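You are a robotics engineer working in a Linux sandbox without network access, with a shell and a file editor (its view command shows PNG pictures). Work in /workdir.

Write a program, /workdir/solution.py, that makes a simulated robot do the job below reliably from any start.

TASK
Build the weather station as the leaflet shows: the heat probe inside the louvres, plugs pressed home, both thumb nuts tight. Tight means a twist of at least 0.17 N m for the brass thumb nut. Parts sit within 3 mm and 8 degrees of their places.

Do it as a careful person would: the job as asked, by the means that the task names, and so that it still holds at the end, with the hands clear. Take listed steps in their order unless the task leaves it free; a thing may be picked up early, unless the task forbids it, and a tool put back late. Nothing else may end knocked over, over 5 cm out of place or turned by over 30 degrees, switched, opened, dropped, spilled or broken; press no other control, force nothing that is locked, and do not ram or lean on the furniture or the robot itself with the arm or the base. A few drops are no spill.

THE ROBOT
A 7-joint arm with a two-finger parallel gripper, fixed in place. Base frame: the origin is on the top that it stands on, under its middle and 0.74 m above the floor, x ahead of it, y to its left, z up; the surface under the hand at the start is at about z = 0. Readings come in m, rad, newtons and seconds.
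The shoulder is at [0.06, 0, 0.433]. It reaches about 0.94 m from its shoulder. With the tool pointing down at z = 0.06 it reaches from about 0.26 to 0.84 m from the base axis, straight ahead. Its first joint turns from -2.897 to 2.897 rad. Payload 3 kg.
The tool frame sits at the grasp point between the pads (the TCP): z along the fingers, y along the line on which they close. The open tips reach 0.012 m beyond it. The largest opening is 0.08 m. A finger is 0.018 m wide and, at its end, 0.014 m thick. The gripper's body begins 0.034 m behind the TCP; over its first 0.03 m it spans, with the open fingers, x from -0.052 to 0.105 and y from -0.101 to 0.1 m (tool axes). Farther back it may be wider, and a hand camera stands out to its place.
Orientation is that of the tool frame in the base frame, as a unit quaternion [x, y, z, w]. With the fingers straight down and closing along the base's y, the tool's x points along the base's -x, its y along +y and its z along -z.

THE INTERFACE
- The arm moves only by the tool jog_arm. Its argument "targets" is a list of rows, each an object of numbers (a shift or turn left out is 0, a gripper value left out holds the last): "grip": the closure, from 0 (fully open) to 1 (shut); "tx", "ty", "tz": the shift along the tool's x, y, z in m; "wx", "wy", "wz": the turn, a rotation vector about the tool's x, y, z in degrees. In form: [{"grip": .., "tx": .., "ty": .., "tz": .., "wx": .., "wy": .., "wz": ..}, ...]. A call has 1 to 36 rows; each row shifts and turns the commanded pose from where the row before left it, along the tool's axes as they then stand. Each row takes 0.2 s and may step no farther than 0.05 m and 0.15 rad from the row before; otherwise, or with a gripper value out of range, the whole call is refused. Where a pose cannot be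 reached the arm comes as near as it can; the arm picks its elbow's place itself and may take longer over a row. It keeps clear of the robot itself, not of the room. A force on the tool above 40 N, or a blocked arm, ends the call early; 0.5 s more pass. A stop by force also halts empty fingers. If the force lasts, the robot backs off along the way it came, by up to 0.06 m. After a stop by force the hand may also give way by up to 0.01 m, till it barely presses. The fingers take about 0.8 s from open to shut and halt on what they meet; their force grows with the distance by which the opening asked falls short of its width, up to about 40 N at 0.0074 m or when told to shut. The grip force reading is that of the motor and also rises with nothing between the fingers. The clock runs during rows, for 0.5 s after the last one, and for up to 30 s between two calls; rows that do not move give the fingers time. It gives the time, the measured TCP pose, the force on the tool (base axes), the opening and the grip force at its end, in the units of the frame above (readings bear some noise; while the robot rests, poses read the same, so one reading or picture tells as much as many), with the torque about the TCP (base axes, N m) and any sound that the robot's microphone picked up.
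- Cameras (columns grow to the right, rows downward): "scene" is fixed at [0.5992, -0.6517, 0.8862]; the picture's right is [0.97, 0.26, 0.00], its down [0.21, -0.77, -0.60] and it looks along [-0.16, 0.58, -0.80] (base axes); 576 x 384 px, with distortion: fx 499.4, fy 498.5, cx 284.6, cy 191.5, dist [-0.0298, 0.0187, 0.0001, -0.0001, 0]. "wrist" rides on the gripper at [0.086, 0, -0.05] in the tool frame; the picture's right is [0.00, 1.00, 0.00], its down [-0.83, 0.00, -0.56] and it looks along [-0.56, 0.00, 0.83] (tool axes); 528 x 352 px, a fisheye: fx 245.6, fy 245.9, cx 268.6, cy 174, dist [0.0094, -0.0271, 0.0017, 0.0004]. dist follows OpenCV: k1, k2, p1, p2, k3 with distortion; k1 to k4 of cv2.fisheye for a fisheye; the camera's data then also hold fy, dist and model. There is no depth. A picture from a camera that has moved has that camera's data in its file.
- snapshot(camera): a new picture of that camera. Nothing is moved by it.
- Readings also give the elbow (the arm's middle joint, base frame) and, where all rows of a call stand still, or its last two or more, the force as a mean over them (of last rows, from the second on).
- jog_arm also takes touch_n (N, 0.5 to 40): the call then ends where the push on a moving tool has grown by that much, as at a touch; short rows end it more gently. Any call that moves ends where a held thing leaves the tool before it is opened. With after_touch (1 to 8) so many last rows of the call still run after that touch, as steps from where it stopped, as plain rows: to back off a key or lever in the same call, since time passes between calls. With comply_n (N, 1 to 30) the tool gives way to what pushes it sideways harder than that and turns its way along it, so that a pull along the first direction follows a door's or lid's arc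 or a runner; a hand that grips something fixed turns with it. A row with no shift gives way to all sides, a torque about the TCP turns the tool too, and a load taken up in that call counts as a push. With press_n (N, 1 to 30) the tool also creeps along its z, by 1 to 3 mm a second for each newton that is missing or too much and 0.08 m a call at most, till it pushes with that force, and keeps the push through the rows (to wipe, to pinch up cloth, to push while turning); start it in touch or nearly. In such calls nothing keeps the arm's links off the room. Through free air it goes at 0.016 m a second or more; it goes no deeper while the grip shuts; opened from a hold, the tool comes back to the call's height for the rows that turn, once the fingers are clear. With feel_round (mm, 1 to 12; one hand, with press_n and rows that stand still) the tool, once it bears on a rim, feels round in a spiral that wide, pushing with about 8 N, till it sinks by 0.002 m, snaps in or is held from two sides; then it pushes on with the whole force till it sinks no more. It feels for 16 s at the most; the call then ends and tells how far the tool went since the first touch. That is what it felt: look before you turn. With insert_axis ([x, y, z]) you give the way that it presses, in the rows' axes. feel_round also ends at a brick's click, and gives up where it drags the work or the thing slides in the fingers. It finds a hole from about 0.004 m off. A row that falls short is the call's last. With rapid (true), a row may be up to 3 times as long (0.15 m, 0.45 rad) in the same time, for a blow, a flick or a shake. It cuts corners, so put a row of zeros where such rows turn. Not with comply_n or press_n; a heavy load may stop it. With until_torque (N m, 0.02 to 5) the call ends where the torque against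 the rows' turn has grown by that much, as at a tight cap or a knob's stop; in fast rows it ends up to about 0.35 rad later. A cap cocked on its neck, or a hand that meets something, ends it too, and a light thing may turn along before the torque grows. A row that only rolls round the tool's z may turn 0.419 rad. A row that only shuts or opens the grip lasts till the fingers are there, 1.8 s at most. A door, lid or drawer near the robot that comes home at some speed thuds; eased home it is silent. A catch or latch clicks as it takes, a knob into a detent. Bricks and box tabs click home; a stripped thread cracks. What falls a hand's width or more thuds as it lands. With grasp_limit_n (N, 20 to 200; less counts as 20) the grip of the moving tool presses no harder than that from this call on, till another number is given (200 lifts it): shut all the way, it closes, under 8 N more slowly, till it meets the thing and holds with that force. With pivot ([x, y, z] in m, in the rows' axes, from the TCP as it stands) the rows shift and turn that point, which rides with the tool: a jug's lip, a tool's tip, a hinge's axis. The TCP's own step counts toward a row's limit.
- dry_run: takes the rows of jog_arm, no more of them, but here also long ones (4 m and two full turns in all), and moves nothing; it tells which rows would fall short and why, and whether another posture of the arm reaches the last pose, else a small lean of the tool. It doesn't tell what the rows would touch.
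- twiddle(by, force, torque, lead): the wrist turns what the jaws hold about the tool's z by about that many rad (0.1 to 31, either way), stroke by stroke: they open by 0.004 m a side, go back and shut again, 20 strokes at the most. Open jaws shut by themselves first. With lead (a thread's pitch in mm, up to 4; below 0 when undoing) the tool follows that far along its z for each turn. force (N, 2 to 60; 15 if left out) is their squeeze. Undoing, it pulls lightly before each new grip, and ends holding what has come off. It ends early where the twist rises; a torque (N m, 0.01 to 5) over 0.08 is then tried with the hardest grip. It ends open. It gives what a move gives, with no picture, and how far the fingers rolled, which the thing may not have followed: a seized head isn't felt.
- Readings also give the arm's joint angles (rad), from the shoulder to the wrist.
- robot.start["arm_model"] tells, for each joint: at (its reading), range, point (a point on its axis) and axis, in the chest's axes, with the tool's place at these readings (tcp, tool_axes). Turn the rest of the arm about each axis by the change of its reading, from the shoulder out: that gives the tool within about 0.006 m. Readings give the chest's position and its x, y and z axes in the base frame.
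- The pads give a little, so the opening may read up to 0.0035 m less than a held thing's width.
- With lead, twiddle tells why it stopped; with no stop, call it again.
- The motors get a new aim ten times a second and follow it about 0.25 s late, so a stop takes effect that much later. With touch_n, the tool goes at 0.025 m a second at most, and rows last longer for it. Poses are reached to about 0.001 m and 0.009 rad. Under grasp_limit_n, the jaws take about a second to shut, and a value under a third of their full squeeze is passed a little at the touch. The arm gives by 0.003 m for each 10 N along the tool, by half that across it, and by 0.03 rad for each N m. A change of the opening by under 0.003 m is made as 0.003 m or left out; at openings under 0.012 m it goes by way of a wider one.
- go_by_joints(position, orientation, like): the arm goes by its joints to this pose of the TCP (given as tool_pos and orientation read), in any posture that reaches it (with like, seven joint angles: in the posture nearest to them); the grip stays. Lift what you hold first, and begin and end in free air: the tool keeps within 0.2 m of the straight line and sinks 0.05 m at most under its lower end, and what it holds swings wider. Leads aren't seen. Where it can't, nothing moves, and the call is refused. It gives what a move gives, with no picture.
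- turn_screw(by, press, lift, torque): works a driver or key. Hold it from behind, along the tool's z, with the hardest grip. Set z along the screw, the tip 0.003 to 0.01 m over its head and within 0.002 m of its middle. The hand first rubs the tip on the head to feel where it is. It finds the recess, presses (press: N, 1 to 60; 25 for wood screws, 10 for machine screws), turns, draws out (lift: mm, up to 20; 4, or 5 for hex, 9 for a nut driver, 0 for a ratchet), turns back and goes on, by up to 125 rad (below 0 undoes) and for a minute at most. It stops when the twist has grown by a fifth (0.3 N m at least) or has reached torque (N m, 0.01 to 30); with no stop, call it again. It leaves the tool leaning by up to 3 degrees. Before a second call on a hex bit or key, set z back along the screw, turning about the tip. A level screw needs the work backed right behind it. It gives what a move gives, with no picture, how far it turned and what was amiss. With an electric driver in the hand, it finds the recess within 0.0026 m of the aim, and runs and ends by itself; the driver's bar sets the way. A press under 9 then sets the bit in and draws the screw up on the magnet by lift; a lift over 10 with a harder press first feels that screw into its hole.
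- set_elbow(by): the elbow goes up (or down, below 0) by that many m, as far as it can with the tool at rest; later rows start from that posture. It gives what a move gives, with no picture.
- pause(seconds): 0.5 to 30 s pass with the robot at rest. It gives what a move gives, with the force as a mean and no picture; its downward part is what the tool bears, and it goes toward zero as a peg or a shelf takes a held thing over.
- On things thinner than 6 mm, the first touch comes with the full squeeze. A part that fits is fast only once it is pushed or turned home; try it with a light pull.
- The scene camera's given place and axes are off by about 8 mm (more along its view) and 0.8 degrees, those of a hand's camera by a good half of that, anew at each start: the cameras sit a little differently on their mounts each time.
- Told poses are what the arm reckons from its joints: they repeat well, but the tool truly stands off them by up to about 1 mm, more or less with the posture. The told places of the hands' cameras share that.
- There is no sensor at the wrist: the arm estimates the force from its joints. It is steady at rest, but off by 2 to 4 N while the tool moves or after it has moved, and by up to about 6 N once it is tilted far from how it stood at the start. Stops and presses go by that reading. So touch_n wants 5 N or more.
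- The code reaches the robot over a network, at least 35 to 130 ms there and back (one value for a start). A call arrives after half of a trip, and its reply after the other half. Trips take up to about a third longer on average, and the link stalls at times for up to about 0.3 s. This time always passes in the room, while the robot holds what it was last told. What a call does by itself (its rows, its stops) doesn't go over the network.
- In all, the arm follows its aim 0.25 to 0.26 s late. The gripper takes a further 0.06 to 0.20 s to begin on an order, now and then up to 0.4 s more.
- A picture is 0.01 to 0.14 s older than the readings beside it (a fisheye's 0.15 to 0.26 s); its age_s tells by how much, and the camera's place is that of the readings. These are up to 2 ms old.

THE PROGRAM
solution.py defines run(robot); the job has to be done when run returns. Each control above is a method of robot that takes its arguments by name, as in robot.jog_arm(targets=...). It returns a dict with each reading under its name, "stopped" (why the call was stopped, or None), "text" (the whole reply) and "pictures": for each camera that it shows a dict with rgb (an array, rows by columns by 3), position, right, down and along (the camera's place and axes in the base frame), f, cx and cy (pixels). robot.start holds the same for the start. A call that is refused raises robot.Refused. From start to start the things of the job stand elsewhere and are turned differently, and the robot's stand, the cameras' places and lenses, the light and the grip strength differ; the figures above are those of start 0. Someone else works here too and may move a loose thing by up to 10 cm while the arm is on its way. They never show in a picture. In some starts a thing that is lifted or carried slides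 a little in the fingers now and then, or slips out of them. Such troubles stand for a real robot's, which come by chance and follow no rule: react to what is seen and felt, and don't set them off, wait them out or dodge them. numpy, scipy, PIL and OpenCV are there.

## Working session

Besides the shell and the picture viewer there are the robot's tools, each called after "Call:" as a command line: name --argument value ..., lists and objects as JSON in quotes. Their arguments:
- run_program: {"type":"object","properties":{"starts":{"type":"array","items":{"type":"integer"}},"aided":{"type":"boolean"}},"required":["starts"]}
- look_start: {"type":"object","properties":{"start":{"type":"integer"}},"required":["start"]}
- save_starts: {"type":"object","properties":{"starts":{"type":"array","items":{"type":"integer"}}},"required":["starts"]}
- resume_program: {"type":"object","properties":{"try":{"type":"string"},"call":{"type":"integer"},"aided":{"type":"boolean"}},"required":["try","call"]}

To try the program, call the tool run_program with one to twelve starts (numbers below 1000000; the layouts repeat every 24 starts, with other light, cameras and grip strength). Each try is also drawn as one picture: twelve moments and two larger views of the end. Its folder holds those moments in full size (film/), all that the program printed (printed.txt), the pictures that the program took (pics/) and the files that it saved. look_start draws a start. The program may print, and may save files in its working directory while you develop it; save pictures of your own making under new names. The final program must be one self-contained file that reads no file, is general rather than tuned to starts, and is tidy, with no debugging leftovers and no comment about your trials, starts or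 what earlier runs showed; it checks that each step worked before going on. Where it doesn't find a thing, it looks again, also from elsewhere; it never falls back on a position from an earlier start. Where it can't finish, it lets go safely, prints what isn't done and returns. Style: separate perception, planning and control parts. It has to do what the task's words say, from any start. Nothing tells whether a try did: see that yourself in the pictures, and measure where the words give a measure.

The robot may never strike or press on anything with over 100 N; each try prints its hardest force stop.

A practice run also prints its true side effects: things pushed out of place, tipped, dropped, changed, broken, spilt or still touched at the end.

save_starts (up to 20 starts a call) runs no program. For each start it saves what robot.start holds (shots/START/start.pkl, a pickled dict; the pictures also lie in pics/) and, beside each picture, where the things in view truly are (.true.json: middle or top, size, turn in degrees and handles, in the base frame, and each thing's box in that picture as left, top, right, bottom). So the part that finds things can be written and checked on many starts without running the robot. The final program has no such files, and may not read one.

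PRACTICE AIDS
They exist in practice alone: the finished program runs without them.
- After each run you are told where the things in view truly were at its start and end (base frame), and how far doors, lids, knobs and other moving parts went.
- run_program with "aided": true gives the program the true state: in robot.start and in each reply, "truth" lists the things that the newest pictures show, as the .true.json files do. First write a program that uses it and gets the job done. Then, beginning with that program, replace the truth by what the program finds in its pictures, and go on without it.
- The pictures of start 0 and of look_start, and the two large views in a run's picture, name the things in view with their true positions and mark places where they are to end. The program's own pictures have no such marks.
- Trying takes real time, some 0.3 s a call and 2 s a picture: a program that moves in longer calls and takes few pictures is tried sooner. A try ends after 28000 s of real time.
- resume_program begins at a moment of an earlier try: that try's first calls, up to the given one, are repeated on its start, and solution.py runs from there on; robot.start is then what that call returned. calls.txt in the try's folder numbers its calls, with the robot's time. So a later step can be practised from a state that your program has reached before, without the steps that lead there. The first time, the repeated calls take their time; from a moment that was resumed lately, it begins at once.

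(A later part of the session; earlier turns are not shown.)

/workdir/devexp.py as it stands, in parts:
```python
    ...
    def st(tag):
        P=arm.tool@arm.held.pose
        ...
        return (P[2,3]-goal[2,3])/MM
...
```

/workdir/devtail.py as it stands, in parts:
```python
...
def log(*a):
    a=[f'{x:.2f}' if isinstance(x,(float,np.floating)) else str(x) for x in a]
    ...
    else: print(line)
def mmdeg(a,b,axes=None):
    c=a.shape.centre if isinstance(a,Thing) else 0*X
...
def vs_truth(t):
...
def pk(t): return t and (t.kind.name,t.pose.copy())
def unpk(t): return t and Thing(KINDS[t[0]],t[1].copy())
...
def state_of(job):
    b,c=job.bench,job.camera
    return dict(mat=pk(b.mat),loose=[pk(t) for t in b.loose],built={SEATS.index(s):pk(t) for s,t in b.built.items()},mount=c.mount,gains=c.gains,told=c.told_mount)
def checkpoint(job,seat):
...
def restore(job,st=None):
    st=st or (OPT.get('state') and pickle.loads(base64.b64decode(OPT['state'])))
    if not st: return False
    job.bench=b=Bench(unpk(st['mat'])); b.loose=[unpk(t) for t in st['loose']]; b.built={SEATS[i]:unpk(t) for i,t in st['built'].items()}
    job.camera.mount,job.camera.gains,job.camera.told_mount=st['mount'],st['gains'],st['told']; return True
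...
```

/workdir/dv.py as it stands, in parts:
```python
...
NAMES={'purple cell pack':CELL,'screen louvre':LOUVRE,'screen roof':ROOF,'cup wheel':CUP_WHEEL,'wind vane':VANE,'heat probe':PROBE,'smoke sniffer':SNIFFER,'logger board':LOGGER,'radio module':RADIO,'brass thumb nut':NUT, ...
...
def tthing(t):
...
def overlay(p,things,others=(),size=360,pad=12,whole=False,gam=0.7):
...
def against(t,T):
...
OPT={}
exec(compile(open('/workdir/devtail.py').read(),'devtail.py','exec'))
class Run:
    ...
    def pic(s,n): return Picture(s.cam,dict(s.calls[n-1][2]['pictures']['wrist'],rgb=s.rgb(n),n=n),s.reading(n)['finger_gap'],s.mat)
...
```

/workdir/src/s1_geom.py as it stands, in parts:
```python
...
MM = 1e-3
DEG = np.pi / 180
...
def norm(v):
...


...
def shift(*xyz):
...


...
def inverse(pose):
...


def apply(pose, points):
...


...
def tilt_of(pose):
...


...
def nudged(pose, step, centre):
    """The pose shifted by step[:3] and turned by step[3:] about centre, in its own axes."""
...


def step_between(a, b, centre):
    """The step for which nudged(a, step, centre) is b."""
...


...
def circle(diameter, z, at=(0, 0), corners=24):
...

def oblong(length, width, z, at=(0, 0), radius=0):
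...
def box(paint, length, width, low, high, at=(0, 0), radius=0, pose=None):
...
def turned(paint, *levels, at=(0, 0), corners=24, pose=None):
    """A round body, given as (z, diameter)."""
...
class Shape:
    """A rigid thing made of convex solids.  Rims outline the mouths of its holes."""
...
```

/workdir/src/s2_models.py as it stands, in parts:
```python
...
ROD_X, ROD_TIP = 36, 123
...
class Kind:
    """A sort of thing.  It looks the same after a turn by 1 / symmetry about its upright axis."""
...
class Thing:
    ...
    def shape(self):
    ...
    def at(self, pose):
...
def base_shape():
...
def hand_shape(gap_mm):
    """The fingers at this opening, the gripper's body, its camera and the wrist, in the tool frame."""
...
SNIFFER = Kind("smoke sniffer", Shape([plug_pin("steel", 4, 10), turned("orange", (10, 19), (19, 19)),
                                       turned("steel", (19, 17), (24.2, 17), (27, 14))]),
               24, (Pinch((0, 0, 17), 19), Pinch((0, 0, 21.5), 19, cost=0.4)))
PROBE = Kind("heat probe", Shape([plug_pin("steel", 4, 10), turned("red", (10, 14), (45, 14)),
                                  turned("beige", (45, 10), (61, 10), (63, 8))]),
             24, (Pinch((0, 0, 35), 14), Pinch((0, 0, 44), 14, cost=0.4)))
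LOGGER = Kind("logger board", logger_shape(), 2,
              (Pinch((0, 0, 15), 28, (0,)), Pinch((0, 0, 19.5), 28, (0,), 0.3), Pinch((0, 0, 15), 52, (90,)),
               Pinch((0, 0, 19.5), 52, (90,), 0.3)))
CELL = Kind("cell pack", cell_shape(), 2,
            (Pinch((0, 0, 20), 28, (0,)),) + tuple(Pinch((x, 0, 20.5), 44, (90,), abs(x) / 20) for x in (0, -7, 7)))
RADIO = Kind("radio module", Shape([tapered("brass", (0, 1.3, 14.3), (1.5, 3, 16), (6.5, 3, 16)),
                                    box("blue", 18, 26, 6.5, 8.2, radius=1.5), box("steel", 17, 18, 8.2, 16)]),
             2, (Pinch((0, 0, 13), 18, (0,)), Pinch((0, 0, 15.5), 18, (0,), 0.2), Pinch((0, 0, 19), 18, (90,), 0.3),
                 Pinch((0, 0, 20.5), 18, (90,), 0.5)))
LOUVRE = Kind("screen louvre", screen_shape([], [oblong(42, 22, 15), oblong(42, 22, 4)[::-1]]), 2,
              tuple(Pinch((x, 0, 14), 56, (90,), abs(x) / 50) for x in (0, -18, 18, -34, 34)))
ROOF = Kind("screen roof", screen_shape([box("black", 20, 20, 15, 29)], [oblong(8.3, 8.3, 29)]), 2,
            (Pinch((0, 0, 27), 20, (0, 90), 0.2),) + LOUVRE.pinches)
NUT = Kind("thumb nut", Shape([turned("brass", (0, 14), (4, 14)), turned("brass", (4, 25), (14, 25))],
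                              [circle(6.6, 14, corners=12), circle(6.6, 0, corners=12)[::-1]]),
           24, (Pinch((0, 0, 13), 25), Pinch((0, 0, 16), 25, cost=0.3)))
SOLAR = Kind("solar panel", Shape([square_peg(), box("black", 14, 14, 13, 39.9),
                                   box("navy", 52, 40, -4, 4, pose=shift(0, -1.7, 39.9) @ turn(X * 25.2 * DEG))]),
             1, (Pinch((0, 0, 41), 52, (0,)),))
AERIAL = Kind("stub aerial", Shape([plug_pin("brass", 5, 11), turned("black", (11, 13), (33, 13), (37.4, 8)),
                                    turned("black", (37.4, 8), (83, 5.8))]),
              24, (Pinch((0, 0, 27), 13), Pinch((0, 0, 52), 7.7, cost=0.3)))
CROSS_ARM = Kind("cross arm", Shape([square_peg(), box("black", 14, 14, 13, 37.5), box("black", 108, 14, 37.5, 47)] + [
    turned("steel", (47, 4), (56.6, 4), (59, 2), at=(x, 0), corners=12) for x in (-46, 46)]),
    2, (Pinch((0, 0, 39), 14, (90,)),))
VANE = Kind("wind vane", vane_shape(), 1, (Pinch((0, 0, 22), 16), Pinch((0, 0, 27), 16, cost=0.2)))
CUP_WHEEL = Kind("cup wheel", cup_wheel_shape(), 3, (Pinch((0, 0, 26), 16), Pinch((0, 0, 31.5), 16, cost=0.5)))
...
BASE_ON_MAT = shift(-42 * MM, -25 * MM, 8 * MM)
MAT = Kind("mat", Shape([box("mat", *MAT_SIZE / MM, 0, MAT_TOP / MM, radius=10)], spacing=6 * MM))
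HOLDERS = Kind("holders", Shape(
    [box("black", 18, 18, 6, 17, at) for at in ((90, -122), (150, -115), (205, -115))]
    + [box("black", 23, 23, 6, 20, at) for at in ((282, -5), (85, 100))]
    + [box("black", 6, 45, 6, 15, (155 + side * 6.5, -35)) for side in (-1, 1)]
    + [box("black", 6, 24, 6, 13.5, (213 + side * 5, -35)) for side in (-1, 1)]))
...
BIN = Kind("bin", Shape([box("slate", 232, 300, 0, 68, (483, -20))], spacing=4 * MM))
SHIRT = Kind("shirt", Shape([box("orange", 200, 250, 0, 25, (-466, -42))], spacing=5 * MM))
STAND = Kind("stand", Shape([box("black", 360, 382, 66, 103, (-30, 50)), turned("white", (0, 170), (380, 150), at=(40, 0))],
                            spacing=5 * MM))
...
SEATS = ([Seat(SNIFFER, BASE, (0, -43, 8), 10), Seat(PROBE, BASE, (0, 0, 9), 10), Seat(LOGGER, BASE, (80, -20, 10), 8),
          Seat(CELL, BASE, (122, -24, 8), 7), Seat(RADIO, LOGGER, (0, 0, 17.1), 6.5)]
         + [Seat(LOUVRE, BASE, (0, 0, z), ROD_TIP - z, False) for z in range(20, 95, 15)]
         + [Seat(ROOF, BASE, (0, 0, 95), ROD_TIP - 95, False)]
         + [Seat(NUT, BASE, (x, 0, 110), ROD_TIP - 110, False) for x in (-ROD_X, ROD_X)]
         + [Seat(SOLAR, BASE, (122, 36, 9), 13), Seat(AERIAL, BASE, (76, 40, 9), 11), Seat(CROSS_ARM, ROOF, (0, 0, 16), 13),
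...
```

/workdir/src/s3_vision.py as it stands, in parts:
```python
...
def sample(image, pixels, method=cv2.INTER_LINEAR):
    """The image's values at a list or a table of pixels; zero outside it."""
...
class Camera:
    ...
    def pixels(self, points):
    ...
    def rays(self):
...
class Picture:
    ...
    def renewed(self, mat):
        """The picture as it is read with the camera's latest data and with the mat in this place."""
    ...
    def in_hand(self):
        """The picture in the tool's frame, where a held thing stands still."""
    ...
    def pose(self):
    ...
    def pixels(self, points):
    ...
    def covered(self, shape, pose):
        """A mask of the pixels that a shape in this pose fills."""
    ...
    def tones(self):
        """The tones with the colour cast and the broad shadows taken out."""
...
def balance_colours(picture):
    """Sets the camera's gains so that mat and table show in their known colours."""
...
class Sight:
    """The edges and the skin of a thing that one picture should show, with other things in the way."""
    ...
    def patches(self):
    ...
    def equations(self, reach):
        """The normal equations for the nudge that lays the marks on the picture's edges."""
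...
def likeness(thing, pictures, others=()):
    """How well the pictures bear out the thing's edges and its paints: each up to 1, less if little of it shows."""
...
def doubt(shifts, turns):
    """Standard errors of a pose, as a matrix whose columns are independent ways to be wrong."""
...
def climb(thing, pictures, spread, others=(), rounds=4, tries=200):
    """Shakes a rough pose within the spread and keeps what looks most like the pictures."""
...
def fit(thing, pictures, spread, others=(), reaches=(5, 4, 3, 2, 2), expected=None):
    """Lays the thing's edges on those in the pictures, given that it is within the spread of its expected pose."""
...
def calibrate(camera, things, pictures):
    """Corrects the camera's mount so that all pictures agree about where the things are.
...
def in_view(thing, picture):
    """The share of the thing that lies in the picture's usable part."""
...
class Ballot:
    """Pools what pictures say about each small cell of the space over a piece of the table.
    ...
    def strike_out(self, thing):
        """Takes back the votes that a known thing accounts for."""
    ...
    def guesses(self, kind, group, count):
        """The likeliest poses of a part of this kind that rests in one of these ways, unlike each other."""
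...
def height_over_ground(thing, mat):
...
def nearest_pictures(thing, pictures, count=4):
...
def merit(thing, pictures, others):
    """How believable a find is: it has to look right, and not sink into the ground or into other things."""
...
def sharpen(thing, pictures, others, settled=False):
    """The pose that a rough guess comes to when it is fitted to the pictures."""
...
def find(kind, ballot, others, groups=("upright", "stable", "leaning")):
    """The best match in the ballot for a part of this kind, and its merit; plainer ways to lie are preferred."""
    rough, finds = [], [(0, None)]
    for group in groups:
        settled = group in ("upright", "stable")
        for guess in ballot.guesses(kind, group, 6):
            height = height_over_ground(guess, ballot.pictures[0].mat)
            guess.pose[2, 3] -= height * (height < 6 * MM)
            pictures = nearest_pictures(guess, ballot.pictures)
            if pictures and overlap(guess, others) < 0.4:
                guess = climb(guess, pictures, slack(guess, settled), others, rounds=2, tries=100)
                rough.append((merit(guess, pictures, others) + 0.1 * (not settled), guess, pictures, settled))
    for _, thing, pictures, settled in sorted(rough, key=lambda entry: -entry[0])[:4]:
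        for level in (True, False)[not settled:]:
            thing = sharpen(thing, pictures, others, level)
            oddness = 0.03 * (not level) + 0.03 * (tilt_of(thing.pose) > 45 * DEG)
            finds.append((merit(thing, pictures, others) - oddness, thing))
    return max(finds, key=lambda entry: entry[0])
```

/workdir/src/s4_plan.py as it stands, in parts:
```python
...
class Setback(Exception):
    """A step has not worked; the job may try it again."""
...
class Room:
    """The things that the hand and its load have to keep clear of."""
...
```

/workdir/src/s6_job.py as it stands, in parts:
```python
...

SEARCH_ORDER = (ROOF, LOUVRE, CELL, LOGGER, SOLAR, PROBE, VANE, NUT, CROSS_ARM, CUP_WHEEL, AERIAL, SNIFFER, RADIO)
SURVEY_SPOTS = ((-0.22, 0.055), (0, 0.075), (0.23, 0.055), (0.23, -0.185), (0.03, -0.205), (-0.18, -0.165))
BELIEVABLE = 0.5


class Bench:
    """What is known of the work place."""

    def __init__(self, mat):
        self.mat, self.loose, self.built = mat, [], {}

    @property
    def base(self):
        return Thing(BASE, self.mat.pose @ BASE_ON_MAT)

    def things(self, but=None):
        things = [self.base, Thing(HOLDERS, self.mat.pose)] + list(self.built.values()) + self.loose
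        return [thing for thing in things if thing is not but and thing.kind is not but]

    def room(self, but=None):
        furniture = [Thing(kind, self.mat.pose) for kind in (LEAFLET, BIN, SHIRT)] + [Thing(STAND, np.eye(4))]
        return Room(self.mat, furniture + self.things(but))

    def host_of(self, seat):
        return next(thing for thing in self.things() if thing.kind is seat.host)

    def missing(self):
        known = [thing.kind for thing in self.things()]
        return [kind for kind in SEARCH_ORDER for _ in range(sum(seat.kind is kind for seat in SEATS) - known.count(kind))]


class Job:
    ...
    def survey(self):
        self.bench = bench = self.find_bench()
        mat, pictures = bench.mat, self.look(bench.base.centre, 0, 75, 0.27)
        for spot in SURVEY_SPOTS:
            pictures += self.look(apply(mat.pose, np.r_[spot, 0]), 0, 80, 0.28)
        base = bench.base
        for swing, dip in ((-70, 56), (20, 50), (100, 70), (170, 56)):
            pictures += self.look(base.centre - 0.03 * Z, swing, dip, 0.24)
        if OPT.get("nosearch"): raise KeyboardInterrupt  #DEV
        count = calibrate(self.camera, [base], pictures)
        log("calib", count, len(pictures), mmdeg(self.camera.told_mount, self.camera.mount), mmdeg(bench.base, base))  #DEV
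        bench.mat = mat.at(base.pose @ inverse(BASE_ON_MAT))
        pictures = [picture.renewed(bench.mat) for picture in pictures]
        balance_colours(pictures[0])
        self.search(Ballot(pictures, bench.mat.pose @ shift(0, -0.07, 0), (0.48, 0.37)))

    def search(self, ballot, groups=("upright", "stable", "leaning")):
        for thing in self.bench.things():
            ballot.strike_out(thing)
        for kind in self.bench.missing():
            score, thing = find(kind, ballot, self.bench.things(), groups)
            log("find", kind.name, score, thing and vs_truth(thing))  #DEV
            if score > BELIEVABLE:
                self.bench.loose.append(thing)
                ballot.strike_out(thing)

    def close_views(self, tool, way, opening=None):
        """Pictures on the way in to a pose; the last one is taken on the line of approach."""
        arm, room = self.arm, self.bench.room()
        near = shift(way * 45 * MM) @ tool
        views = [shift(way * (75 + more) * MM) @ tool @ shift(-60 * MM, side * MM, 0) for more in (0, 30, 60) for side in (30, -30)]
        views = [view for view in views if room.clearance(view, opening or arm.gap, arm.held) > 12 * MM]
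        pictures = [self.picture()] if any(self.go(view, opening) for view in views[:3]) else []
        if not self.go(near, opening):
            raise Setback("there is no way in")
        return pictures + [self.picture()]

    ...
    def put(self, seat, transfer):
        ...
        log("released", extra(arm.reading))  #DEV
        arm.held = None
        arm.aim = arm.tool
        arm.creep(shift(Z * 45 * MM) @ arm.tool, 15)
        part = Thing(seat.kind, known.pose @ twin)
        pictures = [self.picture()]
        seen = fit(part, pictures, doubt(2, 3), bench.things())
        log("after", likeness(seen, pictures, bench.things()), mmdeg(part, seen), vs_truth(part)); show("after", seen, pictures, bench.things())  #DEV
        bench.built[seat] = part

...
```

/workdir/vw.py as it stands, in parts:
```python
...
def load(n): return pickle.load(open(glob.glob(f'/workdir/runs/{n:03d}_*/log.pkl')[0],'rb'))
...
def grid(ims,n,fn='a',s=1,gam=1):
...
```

```bash
cd /workdir && python - <<'E'
import re
f='src/'+[x for x in __import__('os').listdir('src') if x.startswith('s2')][0]; s=open(f).read()
def rep(a,b):
    global s
    assert a in s,a
    s=s.replace(a,b)
rep('box("slate", 210, 110, 0, 8, (42, 0), 8), box("black", 16, 16, 8, 19),','box("slate", 209.7, 109.6, 0, 8, (42, 0), 8), box("black", 15.7, 15.7, 8, 18.7),')
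rep('box("white", 14, 14, 8, 18, (0, -43)), box("white", 14, 36, 8, 18, (80, -20)),','box("white", 14.4, 14.4, 8, 18, (0, -43)), box("white", 14.4, 36.4, 8, 18, (80, -20)),')
rep('box("black", 18, 18, 8, 22, (122, 36))','box("black", 17.6, 17.6, 8, 21.9, (122, 36))')
rep('box("black", 3, 52, 8, 15, (122 + side * 16.5, -24))','box("black", 2.5, 51, 8, 14.7, (122 + side * 16.2, -24))')
rep('box("black", 36, 3, 8, 15, (122, -24 + side * 24.5))','box("black", 35, 2.5, 8, 14.7, (122, -24 + side * 24.2))')
rep('box("slate", 16, 28, 8, 20, (side * ROD_X, 0))','box("slate", 15.7, 27.7, 8, 19.6, (side * ROD_X, 0))')
rep('(20, 5.8), (ROD_TIP - 3.3, 5.8)','(19.6, 5.6), (ROD_TIP - 3.3, 5.6)')
rep('[circle(4, 19, corners=12), circle(4, 18, (0, -43), 12), circle(5, 20, (76, 40), 12),','[circle(3.4, 18.7, corners=12), circle(3.4, 18, (0, -43), 12), circle(4.2, 20, (76, 40), 12),')
rep('oblong(8.3, 8.3, 22, (122, 36)), oblong(4.2, 24.2, 18, (80, -20))','oblong(7.7, 7.7, 21.9, (122, 36)), oblong(3.6, 23.7, 18, (80, -20))')
rep('circle(7.1, z, (x, 0), 12)','circle(6.2, z, (x, 0), 12)')
rep('box("black", 9, 22, 16.6, 23.6)] + chips','box("black", 8.8, 21.7, 16.6, 23.3)] + chips')
rep('oblong(3.3, 16.2, 23.6)','oblong(2.9, 16, 23.3)')
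rep('(24.2, 17), (27, 14)','(23, 17), (26.3, 14)')
rep('turned("red", (10, 14), (45, 14))','turned("red", (10, 14), (43.5, 14), (45.5, 12.6))')
rep('turned("beige", (45, 10), (61, 10), (63, 8))','turned("beige", (45.5, 10.6), (60.7, 10), (62.7, 7.6))')
rep('box("steel", 17, 18, 8.2, 16)','box("steel", 17.2, 18, 8.2, 15.6)')
rep('[box("black", 20, 20, 15, 29)], [oblong(8.3, 8.3, 29)]','[box("black", 19.6, 19.6, 15, 28.6)], [oblong(7.7, 7.7, 28.6)]')
rep('(4, 25), (14, 25))]','(4, 24.7), (13.6, 24.7))]')
rep('[circle(6.6, 14, corners=12), circle(6.6, 0, corners=12)[::-1]]','[circle(5.4, 13.6, corners=12), circle(5.4, 0, corners=12)[::-1]]')
rep('(11, 13), (33, 13), (37.4, 8))','(11, 12.6), (32, 12.6), (37.4, 8))')
rep('turned("black", (37.4, 8), (83, 5.8))','turned("black", (37.4, 7.6), (80.2, 5.5), (83, 2.5))')
rep('box("black", 108, 14, 37.5, 47)','box("black", 107.6, 14, 37.5, 46.5)')
rep('turned("steel", (47, 4), (56.6, 4), (59, 2)','turned("steel", (46.5, 3.6), (56.4, 3.6), (58.7, 2)')
rep('shift(-42 * MM, -25 * MM, 8 * MM)','shift(-42 * MM, -25 * MM, 7.5 * MM)')
rep('box("black", 18, 18, 6, 17, at)','box("black", 17.7, 17.7, 6, 16, at)')
rep('box("black", 23, 23, 6, 20, at) for at in ((282, -5), (85, 100))','box("black", 21.6, 21.6, 6, 18.6, at) for at in ((280, -5), (85, 100))')
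rep('box("black", 6, 45, 6, 15, (155 + side * 6.5, -35))','box("black", 5.5, 44, 6, 14, (155 + side * 6.5, -35))')
rep('box("black", 6, 24, 6, 13.5, (213 + side * 5, -35))','box("black", 6, 24, 6, 12, (215 + side * 4.5, -35))')
open(f,'w').write(s)
E
ls src
cat > ed.py <<'E'
import glob
class F:
    def __init__(s,k): s.f=glob.glob(f'/workdir/src/s{k}*.py')[0] if isinstance(k,int) else k; s.s=open(s.f).read()
    def __enter__(s): return s
    def __call__(s,a,b):
        assert s.s.count(a)==1,(s.s.count(a),a); s.s=s.s.replace(a,b)
    def between(s,a,b,new):
        "replace from start of a up to (not including) b"
        assert s.s.count(a)==1,(s.s.count(a),a); i=s.s.index(a); j=s.s.index(b,i+1) if b else len(s.s); s.s=s.s[:i]+new+s.s[j:]
    def __exit__(s,e,*a):
        if not e: open(s.f,'w').write(s.s)
E
cat > srch.py <<'E'
from dv import *
D={d['s']:d for d in pickle.load(open('surv.pkl','rb'))}; MOUNT=pickle.load(open('bundle.pkl','rb'))[1]
def setup(s):
    d=D[s]; R=Run(d['n'],s); R.mat=unpk(d['mat']); R.cam.mount=d['mount']; R.cam.gains=d['gains']; P=[R.pic(k) for k in d['shots']]
    return d,R.mat,P
if __name__=='__main__':
    for s in map(int,sys.argv[1:]):
        d,mat,P=setup(s); th=[unpk(t) for t in d['things'] if t[0]!='solar panel']
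        t0=time.time(); B=Ballot(P,mat.pose@shift(0,-0.07,0),(0.48,0.37)); print('ballot',time.time()-t0)
        for t in th:
            if t.kind in (CROSS_ARM,LOGGER,AERIAL):
                o=[u for u in th if u is not t]; pp=nearest_pictures(t,P); print(s,t.kind.name,likeness(t,pp,o),merit(sharpen(t,pp,o),pp,o))
                if t.kind is CROSS_ARM:
                    ims=[overlay(p,[t],o,size=250) for p in pp]
                    for p in pp:
                        S=Sight(t,p,o); print(sample(np.exp(p.tones[...,0])-12,p.pixels(apply(t.pose,S.patches[0][S.patches[0][:,2]>.046]))).mean())
                    for u in o: B.strike_out(u)
                    for g in B.guesses(CROSS_ARM,'upright',6): print(mmdeg(t,g))
    grid(ims,4)
E
python srch.py 0 1
```

```text
s1_geom.py
s2_models.py
s3_vision.py
s4_plan.py
s5_control.py
s6_job.py
ballot 4.664673089981079
0 stub aerial [0.53 0.69] 0.8333133705920022
0 cross arm [0.51 0.83] 0.8630506899595085
78.90094
68.35951
74.34821
70.29522
[ 269. -171.   -3.    0.    0.   88.]
[ 275. -177.   -3.    0.    0.  -84.]
[ 275. -180.   -3.    0.    0.   80.]
[ 275. -162.   -3.    0.    0.  -80.]
[ 278. -162.   -3.    0.    0.   76.]
[ 278. -207.   -3.    0.    0.  -76.]
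ballot 4.382112503051758
1 stub aerial [0.42 0.62] 0.8190853058093283
1 cross arm [0.35 0.65] 0.868802894555589
85.45829
82.41414
73.66217
76.72086
[ 269. -198.   -3.    0.    0.  -88.]
[ 266. -186.   -3.    0.    0.  -80.]
[ 272. -192.   -3.    0.    0.   80.]
[ 266. -162.   -3.    0.    0.  -76.]
[ 20. 129.  -3.   0.   0.  -4.]
[ 272. -177.   -3.    0.    0.  -72.]
1 logger board [0.52 0.47] 0.8492237035706697
```

View /workdir/v/a.png

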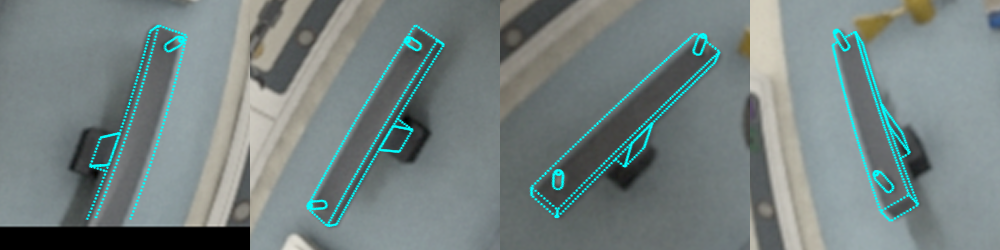

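```bash
cd /workdir && python - <<'E'
from ed import F
with F(2) as r:
    r('box("black", 14, 14, 13, 37.5), box("black", 107.6, 14, 37.5, 46.5)]','box("black", 14, 14, 13, 37.5), box("grey", 107.6, 14, 37.5, 46.5)]')
    r('''BASE = Kind("base", base_shape())''','''OPEN_PADS = Kind("pads", Shape([box(paint, 17.5, outer - inner, -5, 11.1, (0, side * (80 + inner + outer) / 2))
                                for side in (-1, 1) for paint, inner, outer in (("black", 0, 8.9), ("white", 8.9, 14.1))]))
BASE = Kind("base", base_shape())''')
    r('''LEAFLET = Kind(''','''SOCKETS_ON_MAT = [shift(x * MM, y * MM, 7 * MM) for x, y in ((90, -122), (150, -115), (205, -115), (280, -5), (85, 100))]
LEAFLET = Kind(''')
with F(3) as r:
    r('"white": (222, 214, 203, 0.2), "black": (52, 53, 54, 0.4), "steel"','"white": (222, 214, 203, 0.2), "grey": (68, 68, 70, 0.35), "black": (52, 53, 54, 0.4), "steel"')
    r.between('    def in_hand(self):','    @property\n    def pose','''    def in_hand(self):
        """The picture in the tool's frame, where the fingers and what they hold stand still."""
        picture = self.renewed(self.mat.at(inverse(self.tool) @ self.mat.pose))
        picture.tool, picture.usable = np.eye(4), self.camera.field
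        return picture

''')
    r('''        mask = (self.camera.rays[..., 2] > np.cos(1.04)) & ~self.covered(STAND.shape, np.eye(4))
        mask &= ~self.covered(Shape(hand_shape(round(self.gap / MM)).solids[:7]), self.tool)
        return np.float32(cv2.erode(np.uint8(mask), np.ones((7, 7)), borderValue=0))''','''        hand = Shape(hand_shape(round(self.gap / MM)).solids[:7])
        robot = self.covered(STAND.shape, np.eye(4)) | self.covered(hand, self.tool)
        return self.camera.field * cv2.erode(np.uint8(~robot), np.ones((7, 7)))''')
    r('''np.cos(angles)], -1))

''','''np.cos(angles)], -1))

    @cached_property
    def field(self):
        """1 where the lens draws a fair picture, 0 elsewhere."""
        return np.float32(cv2.erode(np.uint8(self.rays[..., 2] > np.cos(1.04)), np.ones((7, 7)), borderValue=0))

''')
    r.between('def calibrate(','def in_view','''def calibrate(camera, base, pictures):
    """Corrects the camera's mount so that all pictures agree about the open fingers and the base; gives the base.

    The base is first fitted to each picture alone.  Then the mount, the base's pose and a small
    error of the arm for each picture are chosen to explain those fits.
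    """
    def record(thing, picture):
        root = np.linalg.cholesky(Sight(thing, picture).equations(2)[0] + np.eye(6)).T
        return picture.tool, inverse(picture.pose) @ thing.pose, root

    def residuals(values):
        mount_step, base_step, *tool_steps = values.reshape(-1, 6)
        mount, pose = nudged(camera.told_mount, mount_step, 0 * X), nudged(base.pose, base_step, centre)
        misses = [root @ step_between(nudged(tool, step, 0 * X) @ mount @ seen, pose, centre)
                  for (tool, seen, root), step in zip(records, tool_steps)]
        return np.concatenate(misses + [pads_root @ step_between(mount @ pads_seen, np.eye(4), OPEN_PADS.shape.centre),
                                        values / sigmas])

    from_hand, pads = [picture.in_hand() for picture in pictures], Thing(OPEN_PADS, np.eye(4))
    pads = fit(climb(pads, from_hand, doubt(5, 0.3), rounds=6, tries=400), from_hand, doubt(5, 0.6))
    _, pads_seen, pads_root = record(pads, from_hand[0])
    camera.mount, records, centre = shift(pads.shape.centre - pads.centre) @ camera.mount, [], base.shape.centre
    for picture in pictures:
        if in_view(base, picture) > 0.8:
            alone = fit(climb(base, [picture], doubt(4, 0.7), rounds=5), [picture], doubt(8, 2))
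            if likeness(alone, [picture])[0] > 0.35:
                records.append(record(alone, picture))
    sigmas = np.concatenate([doubt(5, 0.6).diagonal(), doubt((20, 20, 1), (0.15, 0.15, 5)).diagonal()]
                            + [doubt(0.35, 0.04).diagonal()] * len(records))
    steps = least_squares(residuals, 0 * sigmas, x_scale=sigmas, loss="soft_l1", f_scale=2).x
    camera.mount = nudged(camera.told_mount, steps[:6], 0 * X)
    return base.at(nudged(base.pose, steps[6:12], centre)) if len(records) > 3 else None


''')
E
cat > t3.py <<'E'
from srch import *
def one(s):
    d,mat,P=setup(s); cam=P[0].camera; old=cam.mount; cam.mount=cam.told_mount; t0=time.time()
    b0=Thing(BASE,mat.pose@BASE_ON_MAT); b=calibrate(cam,b0.at(b0.pose@shift(.003,-.002,0)),P)
    e=lambda m:mmdeg(np.eye(4),m@inverse(MOUNT[s]))
    print(s,'told',e(cam.told_mount),'old',e(old)[:3],'new',e(cam.mount),mmdeg(b0,b),round(time.time()-t0),flush=True); return s,(cam.mount,b.pose)
from multiprocessing import Pool
np.set_printoptions(formatter={'float':lambda x:f'{x:.1f}'})
pickle.dump(dict(Pool(2).map(one,D)),open('cal.pkl','wb'))
E
python t3.py
```

```text
2 told [4.6 -5.1 6.2 0.2 -0.0 0.4] old [0.7 -0.6 0.7] new [-0.4 0.3 -0.2 -0.0 0.0 -0.0] [-0.4 -0.3 0.3 -0.1 0.0 0.0] 6
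0 told [6.1 -4.0 -7.2 -0.2 0.1 0.1] old [0.4 0.4 0.3] new [-0.4 -0.5 -0.4 -0.0 -0.1 -0.0] [0.9 0.7 0.8 -0.0 -0.1 0.0] 7
4 told [-4.3 1.5 6.6 0.3 -0.0 0.3] old [0.9 0.3 -0.4] new [-0.5 -0.2 0.1 -0.1 0.1 0.0] [-0.3 -0.5 -0.3 -0.1 0.2 -0.0] 6
1 told [-0.4 0.8 10.0 -0.5 -0.0 0.1] old [0.5 -1.0 0.1] new [-0.4 0.4 -0.2 -0.1 0.1 0.0] [-0.5 -0.7 0.1 -0.1 0.2 -0.0] 7
5 told [-2.1 6.7 -6.4 0.3 -0.0 0.2] old [-0.1 0.2 -0.6] new [0.1 -0.1 0.1 -0.0 -0.0 -0.1] [0.7 -0.1 -0.1 -0.1 0.1 0.1] 6
3 told [9.0 -0.3 -8.1 0.1 -0.1 0.6] old [-0.2 0.4 -0.5] new [0.2 -0.1 0.0 -0.0 -0.1 -0.1] [1.3 0.0 0.0 0.1 -0.1 0.1] 6
7 told [-0.7 -2.0 -1.6 -0.1 0.3 -0.1] old [0.3 -0.3 0.7] new [-1.2 0.6 -0.2 0.1 0.0 -0.2] [0.6 0.3 0.1 -0.1 -0.1 0.2] 6
6 told [-5.9 -1.1 2.8 0.1 0.0 -0.1] old [-0.1 0.8 -0.3] new [-0.4 -0.4 -0.3 0.0 -0.1 -0.0] [1.4 0.9 0.5 0.1 -0.1 0.0] 5
9 told [1.4 0.7 4.2 0.2 -0.3 -0.0] old [-0.8 0.2 0.4] new [0.2 -0.1 -0.1 0.0 -0.2 -0.1] [2.0 -0.2 0.8 0.1 -0.1 0.1] 6
17 told [-6.2 -9.5 3.1 0.4 -0.2 0.1] old [0.3 -1.2 -0.6] new [-0.3 0.2 0.1 0.0 -0.0 -0.2] [0.6 -0.3 -0.1 0.0 0.1 0.2] 8
10 told [-1.3 -4.2 4.9 0.2 0.2 0.2] old [-0.4 1.0 -0.6] new [-0.2 -0.4 0.0 -0.1 0.0 0.0] [1.0 0.1 0.1 -0.0 0.1 -0.1] 7
19 told [-6.5 1.4 0.9 0.2 0.4 0.1] old [0.2 0.8 0.1] new [-1.1 -0.7 -0.2 -0.1 0.2 -0.0] [-0.2 0.7 -0.1 -0.1 0.2 0.1] 6
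21 told [4.0 -1.2 -1.4 -0.1 0.1 0.0] old [-0.0 0.3 -0.6] new [0.2 -0.1 0.2 -0.0 -0.1 -0.1] [1.3 0.3 -0.2 0.1 -0.0 0.0] 6
23 told [5.8 -3.5 -4.2 0.3 0.3 -0.1] old [0.9 -0.4 -0.0] new [-0.9 0.4 -0.1 0.0 0.0 -0.1] [-0.6 0.1 -0.1 0.0 0.0 0.0] 7
22 told [2.0 4.8 3.4 -0.0 0.1 -0.1] old [0.5 -0.9 -0.3] new [-0.0 0.1 0.2 -0.0 0.1 -0.1] [-0.6 -1.2 -0.6 -0.1 0.1 0.1] 5
```

```bash
cd /workdir && cat > t4.py <<'E'
from srch import *
C=pickle.load(open('cal.pkl','rb')); ims=[]
for s in (7,19):
    d,mat,P=setup(s); cam=P[0].camera
    for m in (C[s][0],MOUNT[s]):
        cam.mount=m; im=overlay(P[2].in_hand(),[Thing(OPEN_PADS,np.eye(4))],size=1500); ims.append(np.hstack([im[630:870,60:310],im[630:870,-310:-60]]))
grid(ims,2)
E
python t4.py
```

```text
(no output)
```

View /workdir/v/a.png

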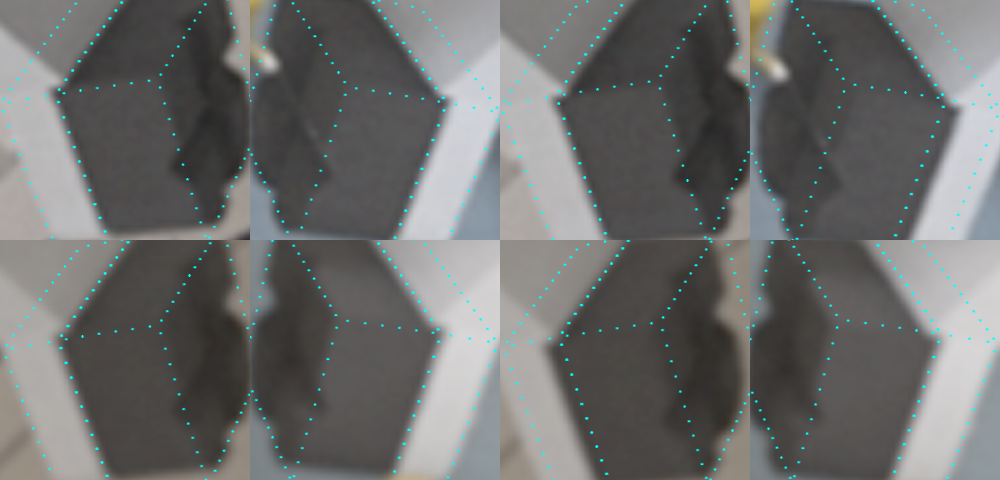

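```bash
cd /workdir && python - <<'E'
from ed import F
with F(3) as r:
    r('''        for guess in ballot.guesses(kind, group, 6):
            height = height_over_ground(guess, ballot.pictures[0].mat)
            guess.pose[2, 3] -= height * (height < 6 * MM)
''','''        guesses = ballot.guesses(kind, group, 6)
        for guess in guesses:
            height = height_over_ground(guess, mat)
            guess.pose[2, 3] -= height * (height < 6 * MM)
        if group == "upright":
            guesses += [Thing(kind, mat.pose @ holder) for holder in HOLDERS_FOR.get(kind, ())]
        for guess in guesses:
''')
    r('rough, finds = [], [(0, None)]','rough, finds, mat = [], [(0, None)], ballot.pictures[0].mat')
with F(2) as r:
    r.between('SOCKETS_ON_MAT','LEAFLET =','''HOLDERS_FOR = {kind: [shift(x * MM, y * MM, 7 * MM) for x, y in places] for kind, places
               in ((PROBE, ROUND_HOLDERS), (AERIAL, ROUND_HOLDERS), (SOLAR, SQUARE_HOLDERS), (CROSS_ARM, SQUARE_HOLDERS))}
''')
    r('for at in ((90, -122), (150, -115), (205, -115))]','for at in ROUND_HOLDERS]')
    r('for at in ((280, -5), (85, 100))]','for at in SQUARE_HOLDERS]')
    r('HOLDERS = Kind("holders"','ROUND_HOLDERS, SQUARE_HOLDERS = ((90, -122), (150, -115), (205, -115)), ((280, -5), (85, 100))\nHOLDERS = Kind("holders"')
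with F(6) as r:
    r.between('class Bench:','    def host_of','''class Bench:
    """What is known of the work place.  The base may slide, so the built parts' poses are kept in its frame."""

    def __init__(self, mat):
        self.mat, self.base, self.loose, self.built = mat, Thing(BASE, mat.pose @ BASE_ON_MAT), [], {}

    def things(self, but=None):
        things = [Thing(seat.kind, self.base.pose @ pose) for seat, pose in self.built.items()]
        things += [self.base, Thing(HOLDERS, self.mat.pose)] + self.loose
        return [thing for thing in things if thing is not but and thing.kind is not but]

    def furniture(self):
        return [Thing(kind, self.mat.pose) for kind in (LEAFLET, BIN, SHIRT)] + [Thing(STAND, np.eye(4))]

    def room(self, but=None):
        return Room(self.mat, self.furniture() + self.things(but))

''')
    r.between('        count = calibrate(','        pictures = [picture.renewed','''        base = calibrate(self.camera, base, pictures)
        if not base:
            raise Setback("the base was not seen well enough")
        log("calib", len(pictures), mmdeg(self.camera.told_mount, self.camera.mount), mmdeg(bench.base, base))  #DEV
        bench.base, bench.mat = base, mat.at(base.pose @ inverse(BASE_ON_MAT))
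''')
    r.between('        for thing in self.bench.things():\n            ballot','    def close_views','''        bench = self.bench
        for thing in bench.things() + bench.furniture():
            ballot.strike_out(thing)
        for least in (SURE, BELIEVABLE):
            for kind in bench.missing():
                score, thing = find(kind, ballot, bench.things(), groups)
                log("find", least, kind.name, score, thing and vs_truth(thing))  #DEV
                if score > least:
                    bench.loose.append(thing)
                    ballot.strike_out(thing)

''')
    r('BELIEVABLE = 0.5','SURE, BELIEVABLE = 0.66, 0.5')
    r('(ROOF, LOUVRE, CELL, LOGGER, SOLAR, PROBE, VANE, NUT, CROSS_ARM, CUP_WHEEL, AERIAL, SNIFFER, RADIO)','(ROOF, LOUVRE, CELL, PROBE, CROSS_ARM, SOLAR, LOGGER, VANE, NUT, CUP_WHEEL, AERIAL, SNIFFER, RADIO)')
    r('bench.built[seat] = part','bench.built[seat] = inverse(bench.base.pose) @ part.pose')
with F('/workdir/devtail.py') as r:
    r('return dict(mat=pk(b.mat),loose=[pk(t) for t in b.loose],built={SEATS.index(s):pk(t) for s,t in b.built.items()}','return dict(mat=pk(b.mat),base=pk(b.base),loose=[pk(t) for t in b.loose],built={SEATS.index(s):t.copy() for s,t in b.built.items()}')
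    r("b.built={SEATS[i]:unpk(t) for i,t in st['built'].items()}","b.built={SEATS[i]:t for i,t in st['built'].items()}; b.base=unpk(st['base'])")
E
cat > t5.py <<'E'
from srch import *
import dv
C=pickle.load(open('cal.pkl','rb'))
def one(s):
    d,mat,P=setup(s); cam=P[0].camera; cam.mount=C[s][0]; mat=mat.at(C[s][1]@inverse(BASE_ON_MAT)); P=[p.renewed(mat) for p in P]; balance_colours(P[0])
    job=Job.__new__(Job); job.bench=Bench(mat); out=[]; t0=time.time(); cur=[None]
    def vt(t): cur[0]=t; return t
    def lg(_,least,name,score,t):
        c=[u for u in d['T'] if t and NAMES.get(u['name']) is t.kind]; bad=True
        if c:
            u=min(c,key=lambda u:norm(t.centre-u['centre'])); bad=norm(t.centre-u['centre'])>(.003 if t.kind is not CUP_WHEEL else .012) or abs(tilt_of(t.pose)/DEG-u['tilt'])>6
        out.append(f"{name.split()[-1][:4]} {score:.2f}"+(f" <{against(t,d['T']) if t else ''}>" if bad else ''))
    dv.log=lg; dv.vs_truth=vt
    job.search(Ballot(P,mat.pose@shift(0,-0.07,0),(0.48,0.37)))
    print(s,round(time.time()-t0),'MISSING',[k.name for k in job.bench.missing()],re.sub(' +',' ',', '.join(o for o in out if '<' in o or float(o.split()[1])<0.75)),flush=True)
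    return s,[pk(t) for t in job.bench.loose]
if __name__=='__main__':
    from multiprocessing import Pool
    pickle.dump(dict(Pool(2).map(one,list(map(int,sys.argv[1:])) or D,1)),open('found.pkl','wb'))
E
time python t5.py
```

```text
1 84 MISSING [] louv 0.62, arm 0.86 <d=[-1.3 3.9 -1.6] yaw 1.1 tilt 17.6/0 foot -0.6>, pane 0.87 <no truth>, boar 0.74 <d=[-0.3 -1.6 -3.9] yaw 0.2 tilt 0.4/0 foot -3.7>, nut 1.07 <d=[-0.4 -1. -1.6] yaw 1.1 tilt 15.0/0 foot -3.0>, whee 0.82 <d=[14. -0.1 -1.5] yaw -0.7 tilt 0.2/0 foot -1.5>, aeri 0.66 <no truth>, snif 0.70, modu 0.62, louv 0.62, modu 0.62
0 89 MISSING [] arm 0.88 <d=[ 3.4 3.7 -1.3] yaw 1.0 tilt 16.5/0 foot -0.4>, pane 0.97 <no truth>, boar 0.68, snif 0.70, modu 0.61, modu 0.61
2 74 MISSING [] arm 0.89 <d=[-1.2 4.3 -2. ] yaw 1.3 tilt 17.6/0 foot -1.0>, pane 0.93 <no truth>, boar 0.76 <d=[-0.3 -0.5 -3.4] yaw 0.3 tilt 0.1/0 foot -3.1>, nut 1.14 <d=[-0.3 -0.6 0.4] yaw -6.9 tilt 8.9/0 foot -0.4>, aeri 0.70 <no truth>, snif 0.66, modu 0.65, modu 0.65
4 74 MISSING [] prob 0.73, arm 0.87 <d=[ 1. 2.9 -0.7] yaw 0.4 tilt 14.5/0 foot 0.1>, pane 0.91 <no truth>, whee 0.83 <d=[14.1 2.1 -1.9] yaw -0.1 tilt 0.3/0 foot -2.0>, aeri 0.75 <no truth>, snif 0.70, modu 0.65, modu 0.65
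5 72 MISSING ['cup wheel'] pane 0.84 <no truth>, whee 0.13 <d=[ 88.9 -192.2 23.1] yaw 42.5 tilt 32.2/16 foot 20.9>, aeri 0.78 <no truth>, snif 0.58, modu 0.54, whee 0.13 <d=[ 88.9 -192.2 23.1] yaw 42.5 tilt 32.2/16 foot 20.9>, snif 0.58, modu 0.54
7 72 MISSING ['screen louvre'] louv 0.34 <d=[ 4.8 -1.4 6.7] yaw 0.6 tilt 5.9/0 foot 4.4>, arm 0.88 <d=[ 2.6 4.9 -2.2] yaw 2.3 tilt 19.5/0 foot -1.1>, pane 1.02 <no truth>, boar 0.78 <d=[ 1. -0.1 -3.2] yaw 0.5 tilt 0.2/0 foot -2.9>, nut 1.12 <d=[ 0.6 -1.5 -1.3] yaw -6.1 tilt 7.1/0 foot -1.9>, whee 0.73 <d=[14.3 6.1 -0.3] yaw -0.5 tilt 0.4/0 foot -0.4>, aeri 0.71, snif 0.58, modu 0.63, louv 0.34 <d=[ 4.8 -1.4 6.7] yaw 0.6 tilt 5.9/0 foot 4.4>, snif 0.58, modu 0.63
3 57 MISSING ['cup wheel'] pane 0.71 <no truth>, boar 0.74, whee 0.22 <d=[ 3.4 -166.8 15.4] yaw 24.9 tilt 41.0/31 foot 25.5>, aeri 0.72 <no truth>, snif 0.73, modu 0.70, whee 0.22 <d=[ 3.4 -166.8 15.4] yaw 24.9 tilt 41.0/31 foot 25.5>
6 59 MISSING [] arm 0.85 <d=[ 1.7 3.2 -1.4] yaw 0.0 tilt 9.2/0 foot -0.8>, pane 0.70 <no truth>, whee 0.85 <d=[-11.4 5.9 0.6] yaw -0.5 tilt 0.5/0 foot 0.5>, aeri 0.69 <no truth>, snif 0.68, modu 0.62, modu 0.62
9 67 MISSING [] louv 1.02 <d=[ 2.6 -0.4 1.8] yaw 0.1 tilt 0.9/0 foot 1.5>, pane 0.83 <no truth>, boar 0.72, whee 0.75 <d=[-10.1 8.2 0.8] yaw -1.2 tilt 0.7/0 foot 0.8>, aeri 0.75 <no truth>, modu 0.70
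10 71 MISSING [] arm 0.79 <d=[ 0.9 3.9 -0.4] yaw -0.5 tilt 18.3/0 foot 0.8>, pane 0.96 <no truth>, whee 0.83 <d=[15.8 0.9 -0.5] yaw -0.3 tilt 0.3/0 foot -0.5>, aeri 0.71 <no truth>, modu 0.69
17 89 MISSING ['logger board', 'cup wheel'] arm 0.89 <d=[ 4.2 3.1 -3. ] yaw 0.3 tilt 19.4/0 foot -1.7>, pane 1.00 <no truth>, boar 0.28 <d=[ 16.2 100.1 -4.3] yaw -82.2 tilt 145.5/0 foot -4.4>, whee 0.09 <d=[-362.2 75.6 16.8] yaw 54.2 tilt 13.3/7 foot 17.5>, aeri 0.59 <no truth>, modu 0.56, boar 0.28 <d=[ 16.2 100.1 -4.3] yaw -82.2 tilt 145.5/0 foot -4.4>, whee 0.09 <d=[-362.2 75.6 16.8] yaw 54.2 tilt 13.3/7 foot 17.5>, aeri 0.59 <no truth>, modu 0.56
19 79 MISSING [] arm 0.82 <d=[-0.3 3.9 -2.9] yaw -0.0 tilt 10.0/0 foot -2.4>, pane 0.72 <no truth>, boar 0.74, whee 0.71, aeri 0.71 <no truth>, snif 0.62, modu 0.59, snif 0.62, modu 0.59
22 79 MISSING ['logger board'] arm 0.91 <d=[-1.5 2.5 -3.8] yaw 0.4 tilt 12.0/0 foot -3.1>, pane 0.92 <no truth>, boar 0.39 <d=[-42.8 180.4 -4.1] yaw -10.3 tilt 144.8/33 foot 0.6>, nut 1.09 <d=[-0.9 -1.6 0.8] yaw 6.5 tilt 0.5/8 foot 2.9>, whee 0.83 <d=[-12.4 6.5 -1.8] yaw -0.8 tilt 0.4/0 foot -1.8>, aeri 0.72 <no truth>, snif 0.67, modu 0.64, boar 0.39 <d=[-42.8 180.4 -4.1] yaw -10.3 tilt 144.8/33 foot 0.6>, modu 0.64
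21 84 MISSING ['cup wheel'] pane 0.80 <no truth>, whee 0.14 <d=[-166.5 -62.6 4.9] yaw 36.6 tilt 0.6/4 foot 7.8>, aeri 0.71 <no truth>, modu 0.60, whee 0.14 <d=[-166.5 -62.6 4.9] yaw 36.6 tilt 0.6/4 foot 7.8>, modu 0.60
Still running in the background as job /tmp/bash_jobs.1000/1f191221198a (pid 3776).
```

```bash
cd /workdir && cat > t6.py <<'E'
from srch import *
C=pickle.load(open('cal.pkl','rb')); ims=[]
def ready(s):
    d,mat,P=setup(s); cam=P[0].camera; cam.mount=C[s][0]; mat=mat.at(C[s][1]@inverse(BASE_ON_MAT)); P=[p.renewed(mat) for p in P]; balance_colours(P[0]); return d,mat,P
if __name__=='__main__':
  Fd=pickle.load(open('found.pkl','rb'))
  for s,k in ((5,CUP_WHEEL),(21,CUP_WHEEL),(17,LOGGER),(22,LOGGER),(7,LOUVRE)):
    d,mat,P=ready(s)
    for u in d['T']:
        if NAMES[u['name']] is k and all(norm(unpk(f).centre-u['centre'])>.02 for f in Fd[s]):
            t=tthing(u); pp=nearest_pictures(t,P,5); print(s,k.name,apply(inverse(mat.pose),t.centre),len(pp),[round(float(norm(p.pose[:3,3]-t.centre)),2) for p in pp],merit(t,pp,[]) if pp else 0)
            row=[overlay(p,[t],size=180,pad=15) for p in pp]; ims+=row+[np.zeros((180,180,3),np.uint8)]*(5-len(row))
  grid(ims,5)
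E
sleep 20; cat /tmp/bash_jobs.1000/1f191221198a/stdout | tail -1; python t6.py
```

```text
21 84 MISSING ['cup wheel'] pane 0.80 <no truth>, whee 0.14 <d=[-166.5 -62.6 4.9] yaw 36.6 tilt 0.6/4 foot 7.8>, aeri 0.71 <no truth>, modu 0.60, whee 0.14 <d=[-166.5 -62.6 4.9] yaw 36.6 tilt 0.6/4 foot 7.8>, modu 0.60Traceback (most recent call last):
  File "/workdir/t6.py", line 6, in <module>
    Fd=pickle.load(open('found.pkl','rb'))
                   ~~~~^^^^^^^^^^^^^^^^^^
FileNotFoundError: [Errno 2] No such file or directory: 'found.pkl'
```

View /workdir/v/a.png

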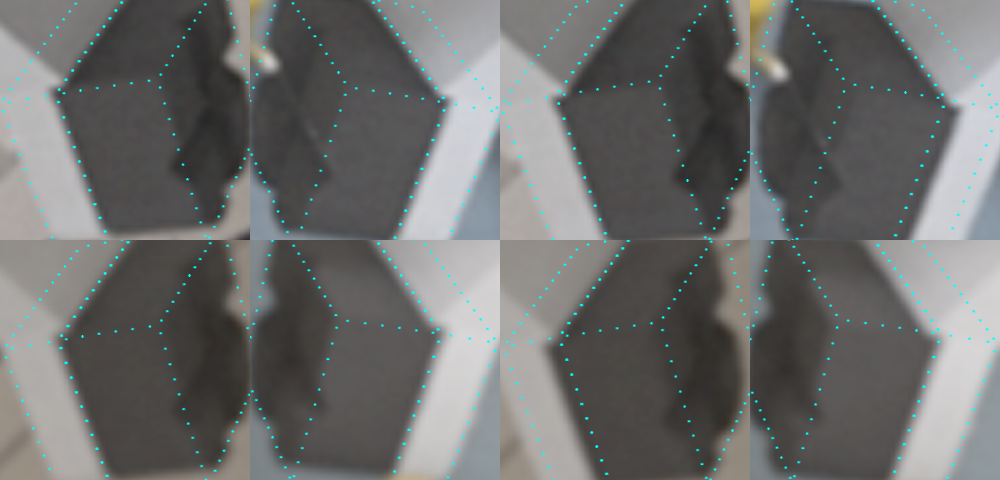

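```bash
cd /workdir && while [ ! -f /tmp/bash_jobs.1000/1f191221198a/rc ]; do sleep 3; done; tail -1 /tmp/bash_jobs.1000/1f191221198a/stdout | cut -c1-300; python t6.py
```

```text
23 89 MISSING [] arm 0.81 <d=[-0.3 5.7 -1.6] yaw 1.1 tilt 21.9/0 foot -0.0>, pane 0.60 <no truth>, boar 0.71, nut 1.02 <d=[ 0.6 -0.8 -1.6] yaw 2.4 tilt 0.4/7 foot 0.6>, whee 0.83 <d=[-12.4 6.5 -1.5] yaw -0.2 tilt 0.2/0 foot -1.5>, aeri 0.64 <no truth>, snif 0.64, modu 0.63, pane 0.60 <no truth>, aer
5 cup wheel [0.28 0.18 0.02] 5 [0.33, 0.41, 0.43, 0.47, 0.47] 0.276433676729158
21 cup wheel [0.28 0.17 0.02] 5 [0.33, 0.42, 0.43, 0.46, 0.46] 0.48489085202068716
17 logger board [0.17 0.02 0.02] 5 [0.23, 0.27, 0.29, 0.33, 0.33] 0.619093056514158
22 logger board [ 0.15 -0.07  0.02] 5 [0.26, 0.27, 0.28, 0.3, 0.32] 0.25590932615028955
7 screen louvre [-0.35  0.15  0.01] 5 [0.32, 0.42, 0.44, 0.48, 0.54] 0.4698086160162227
```

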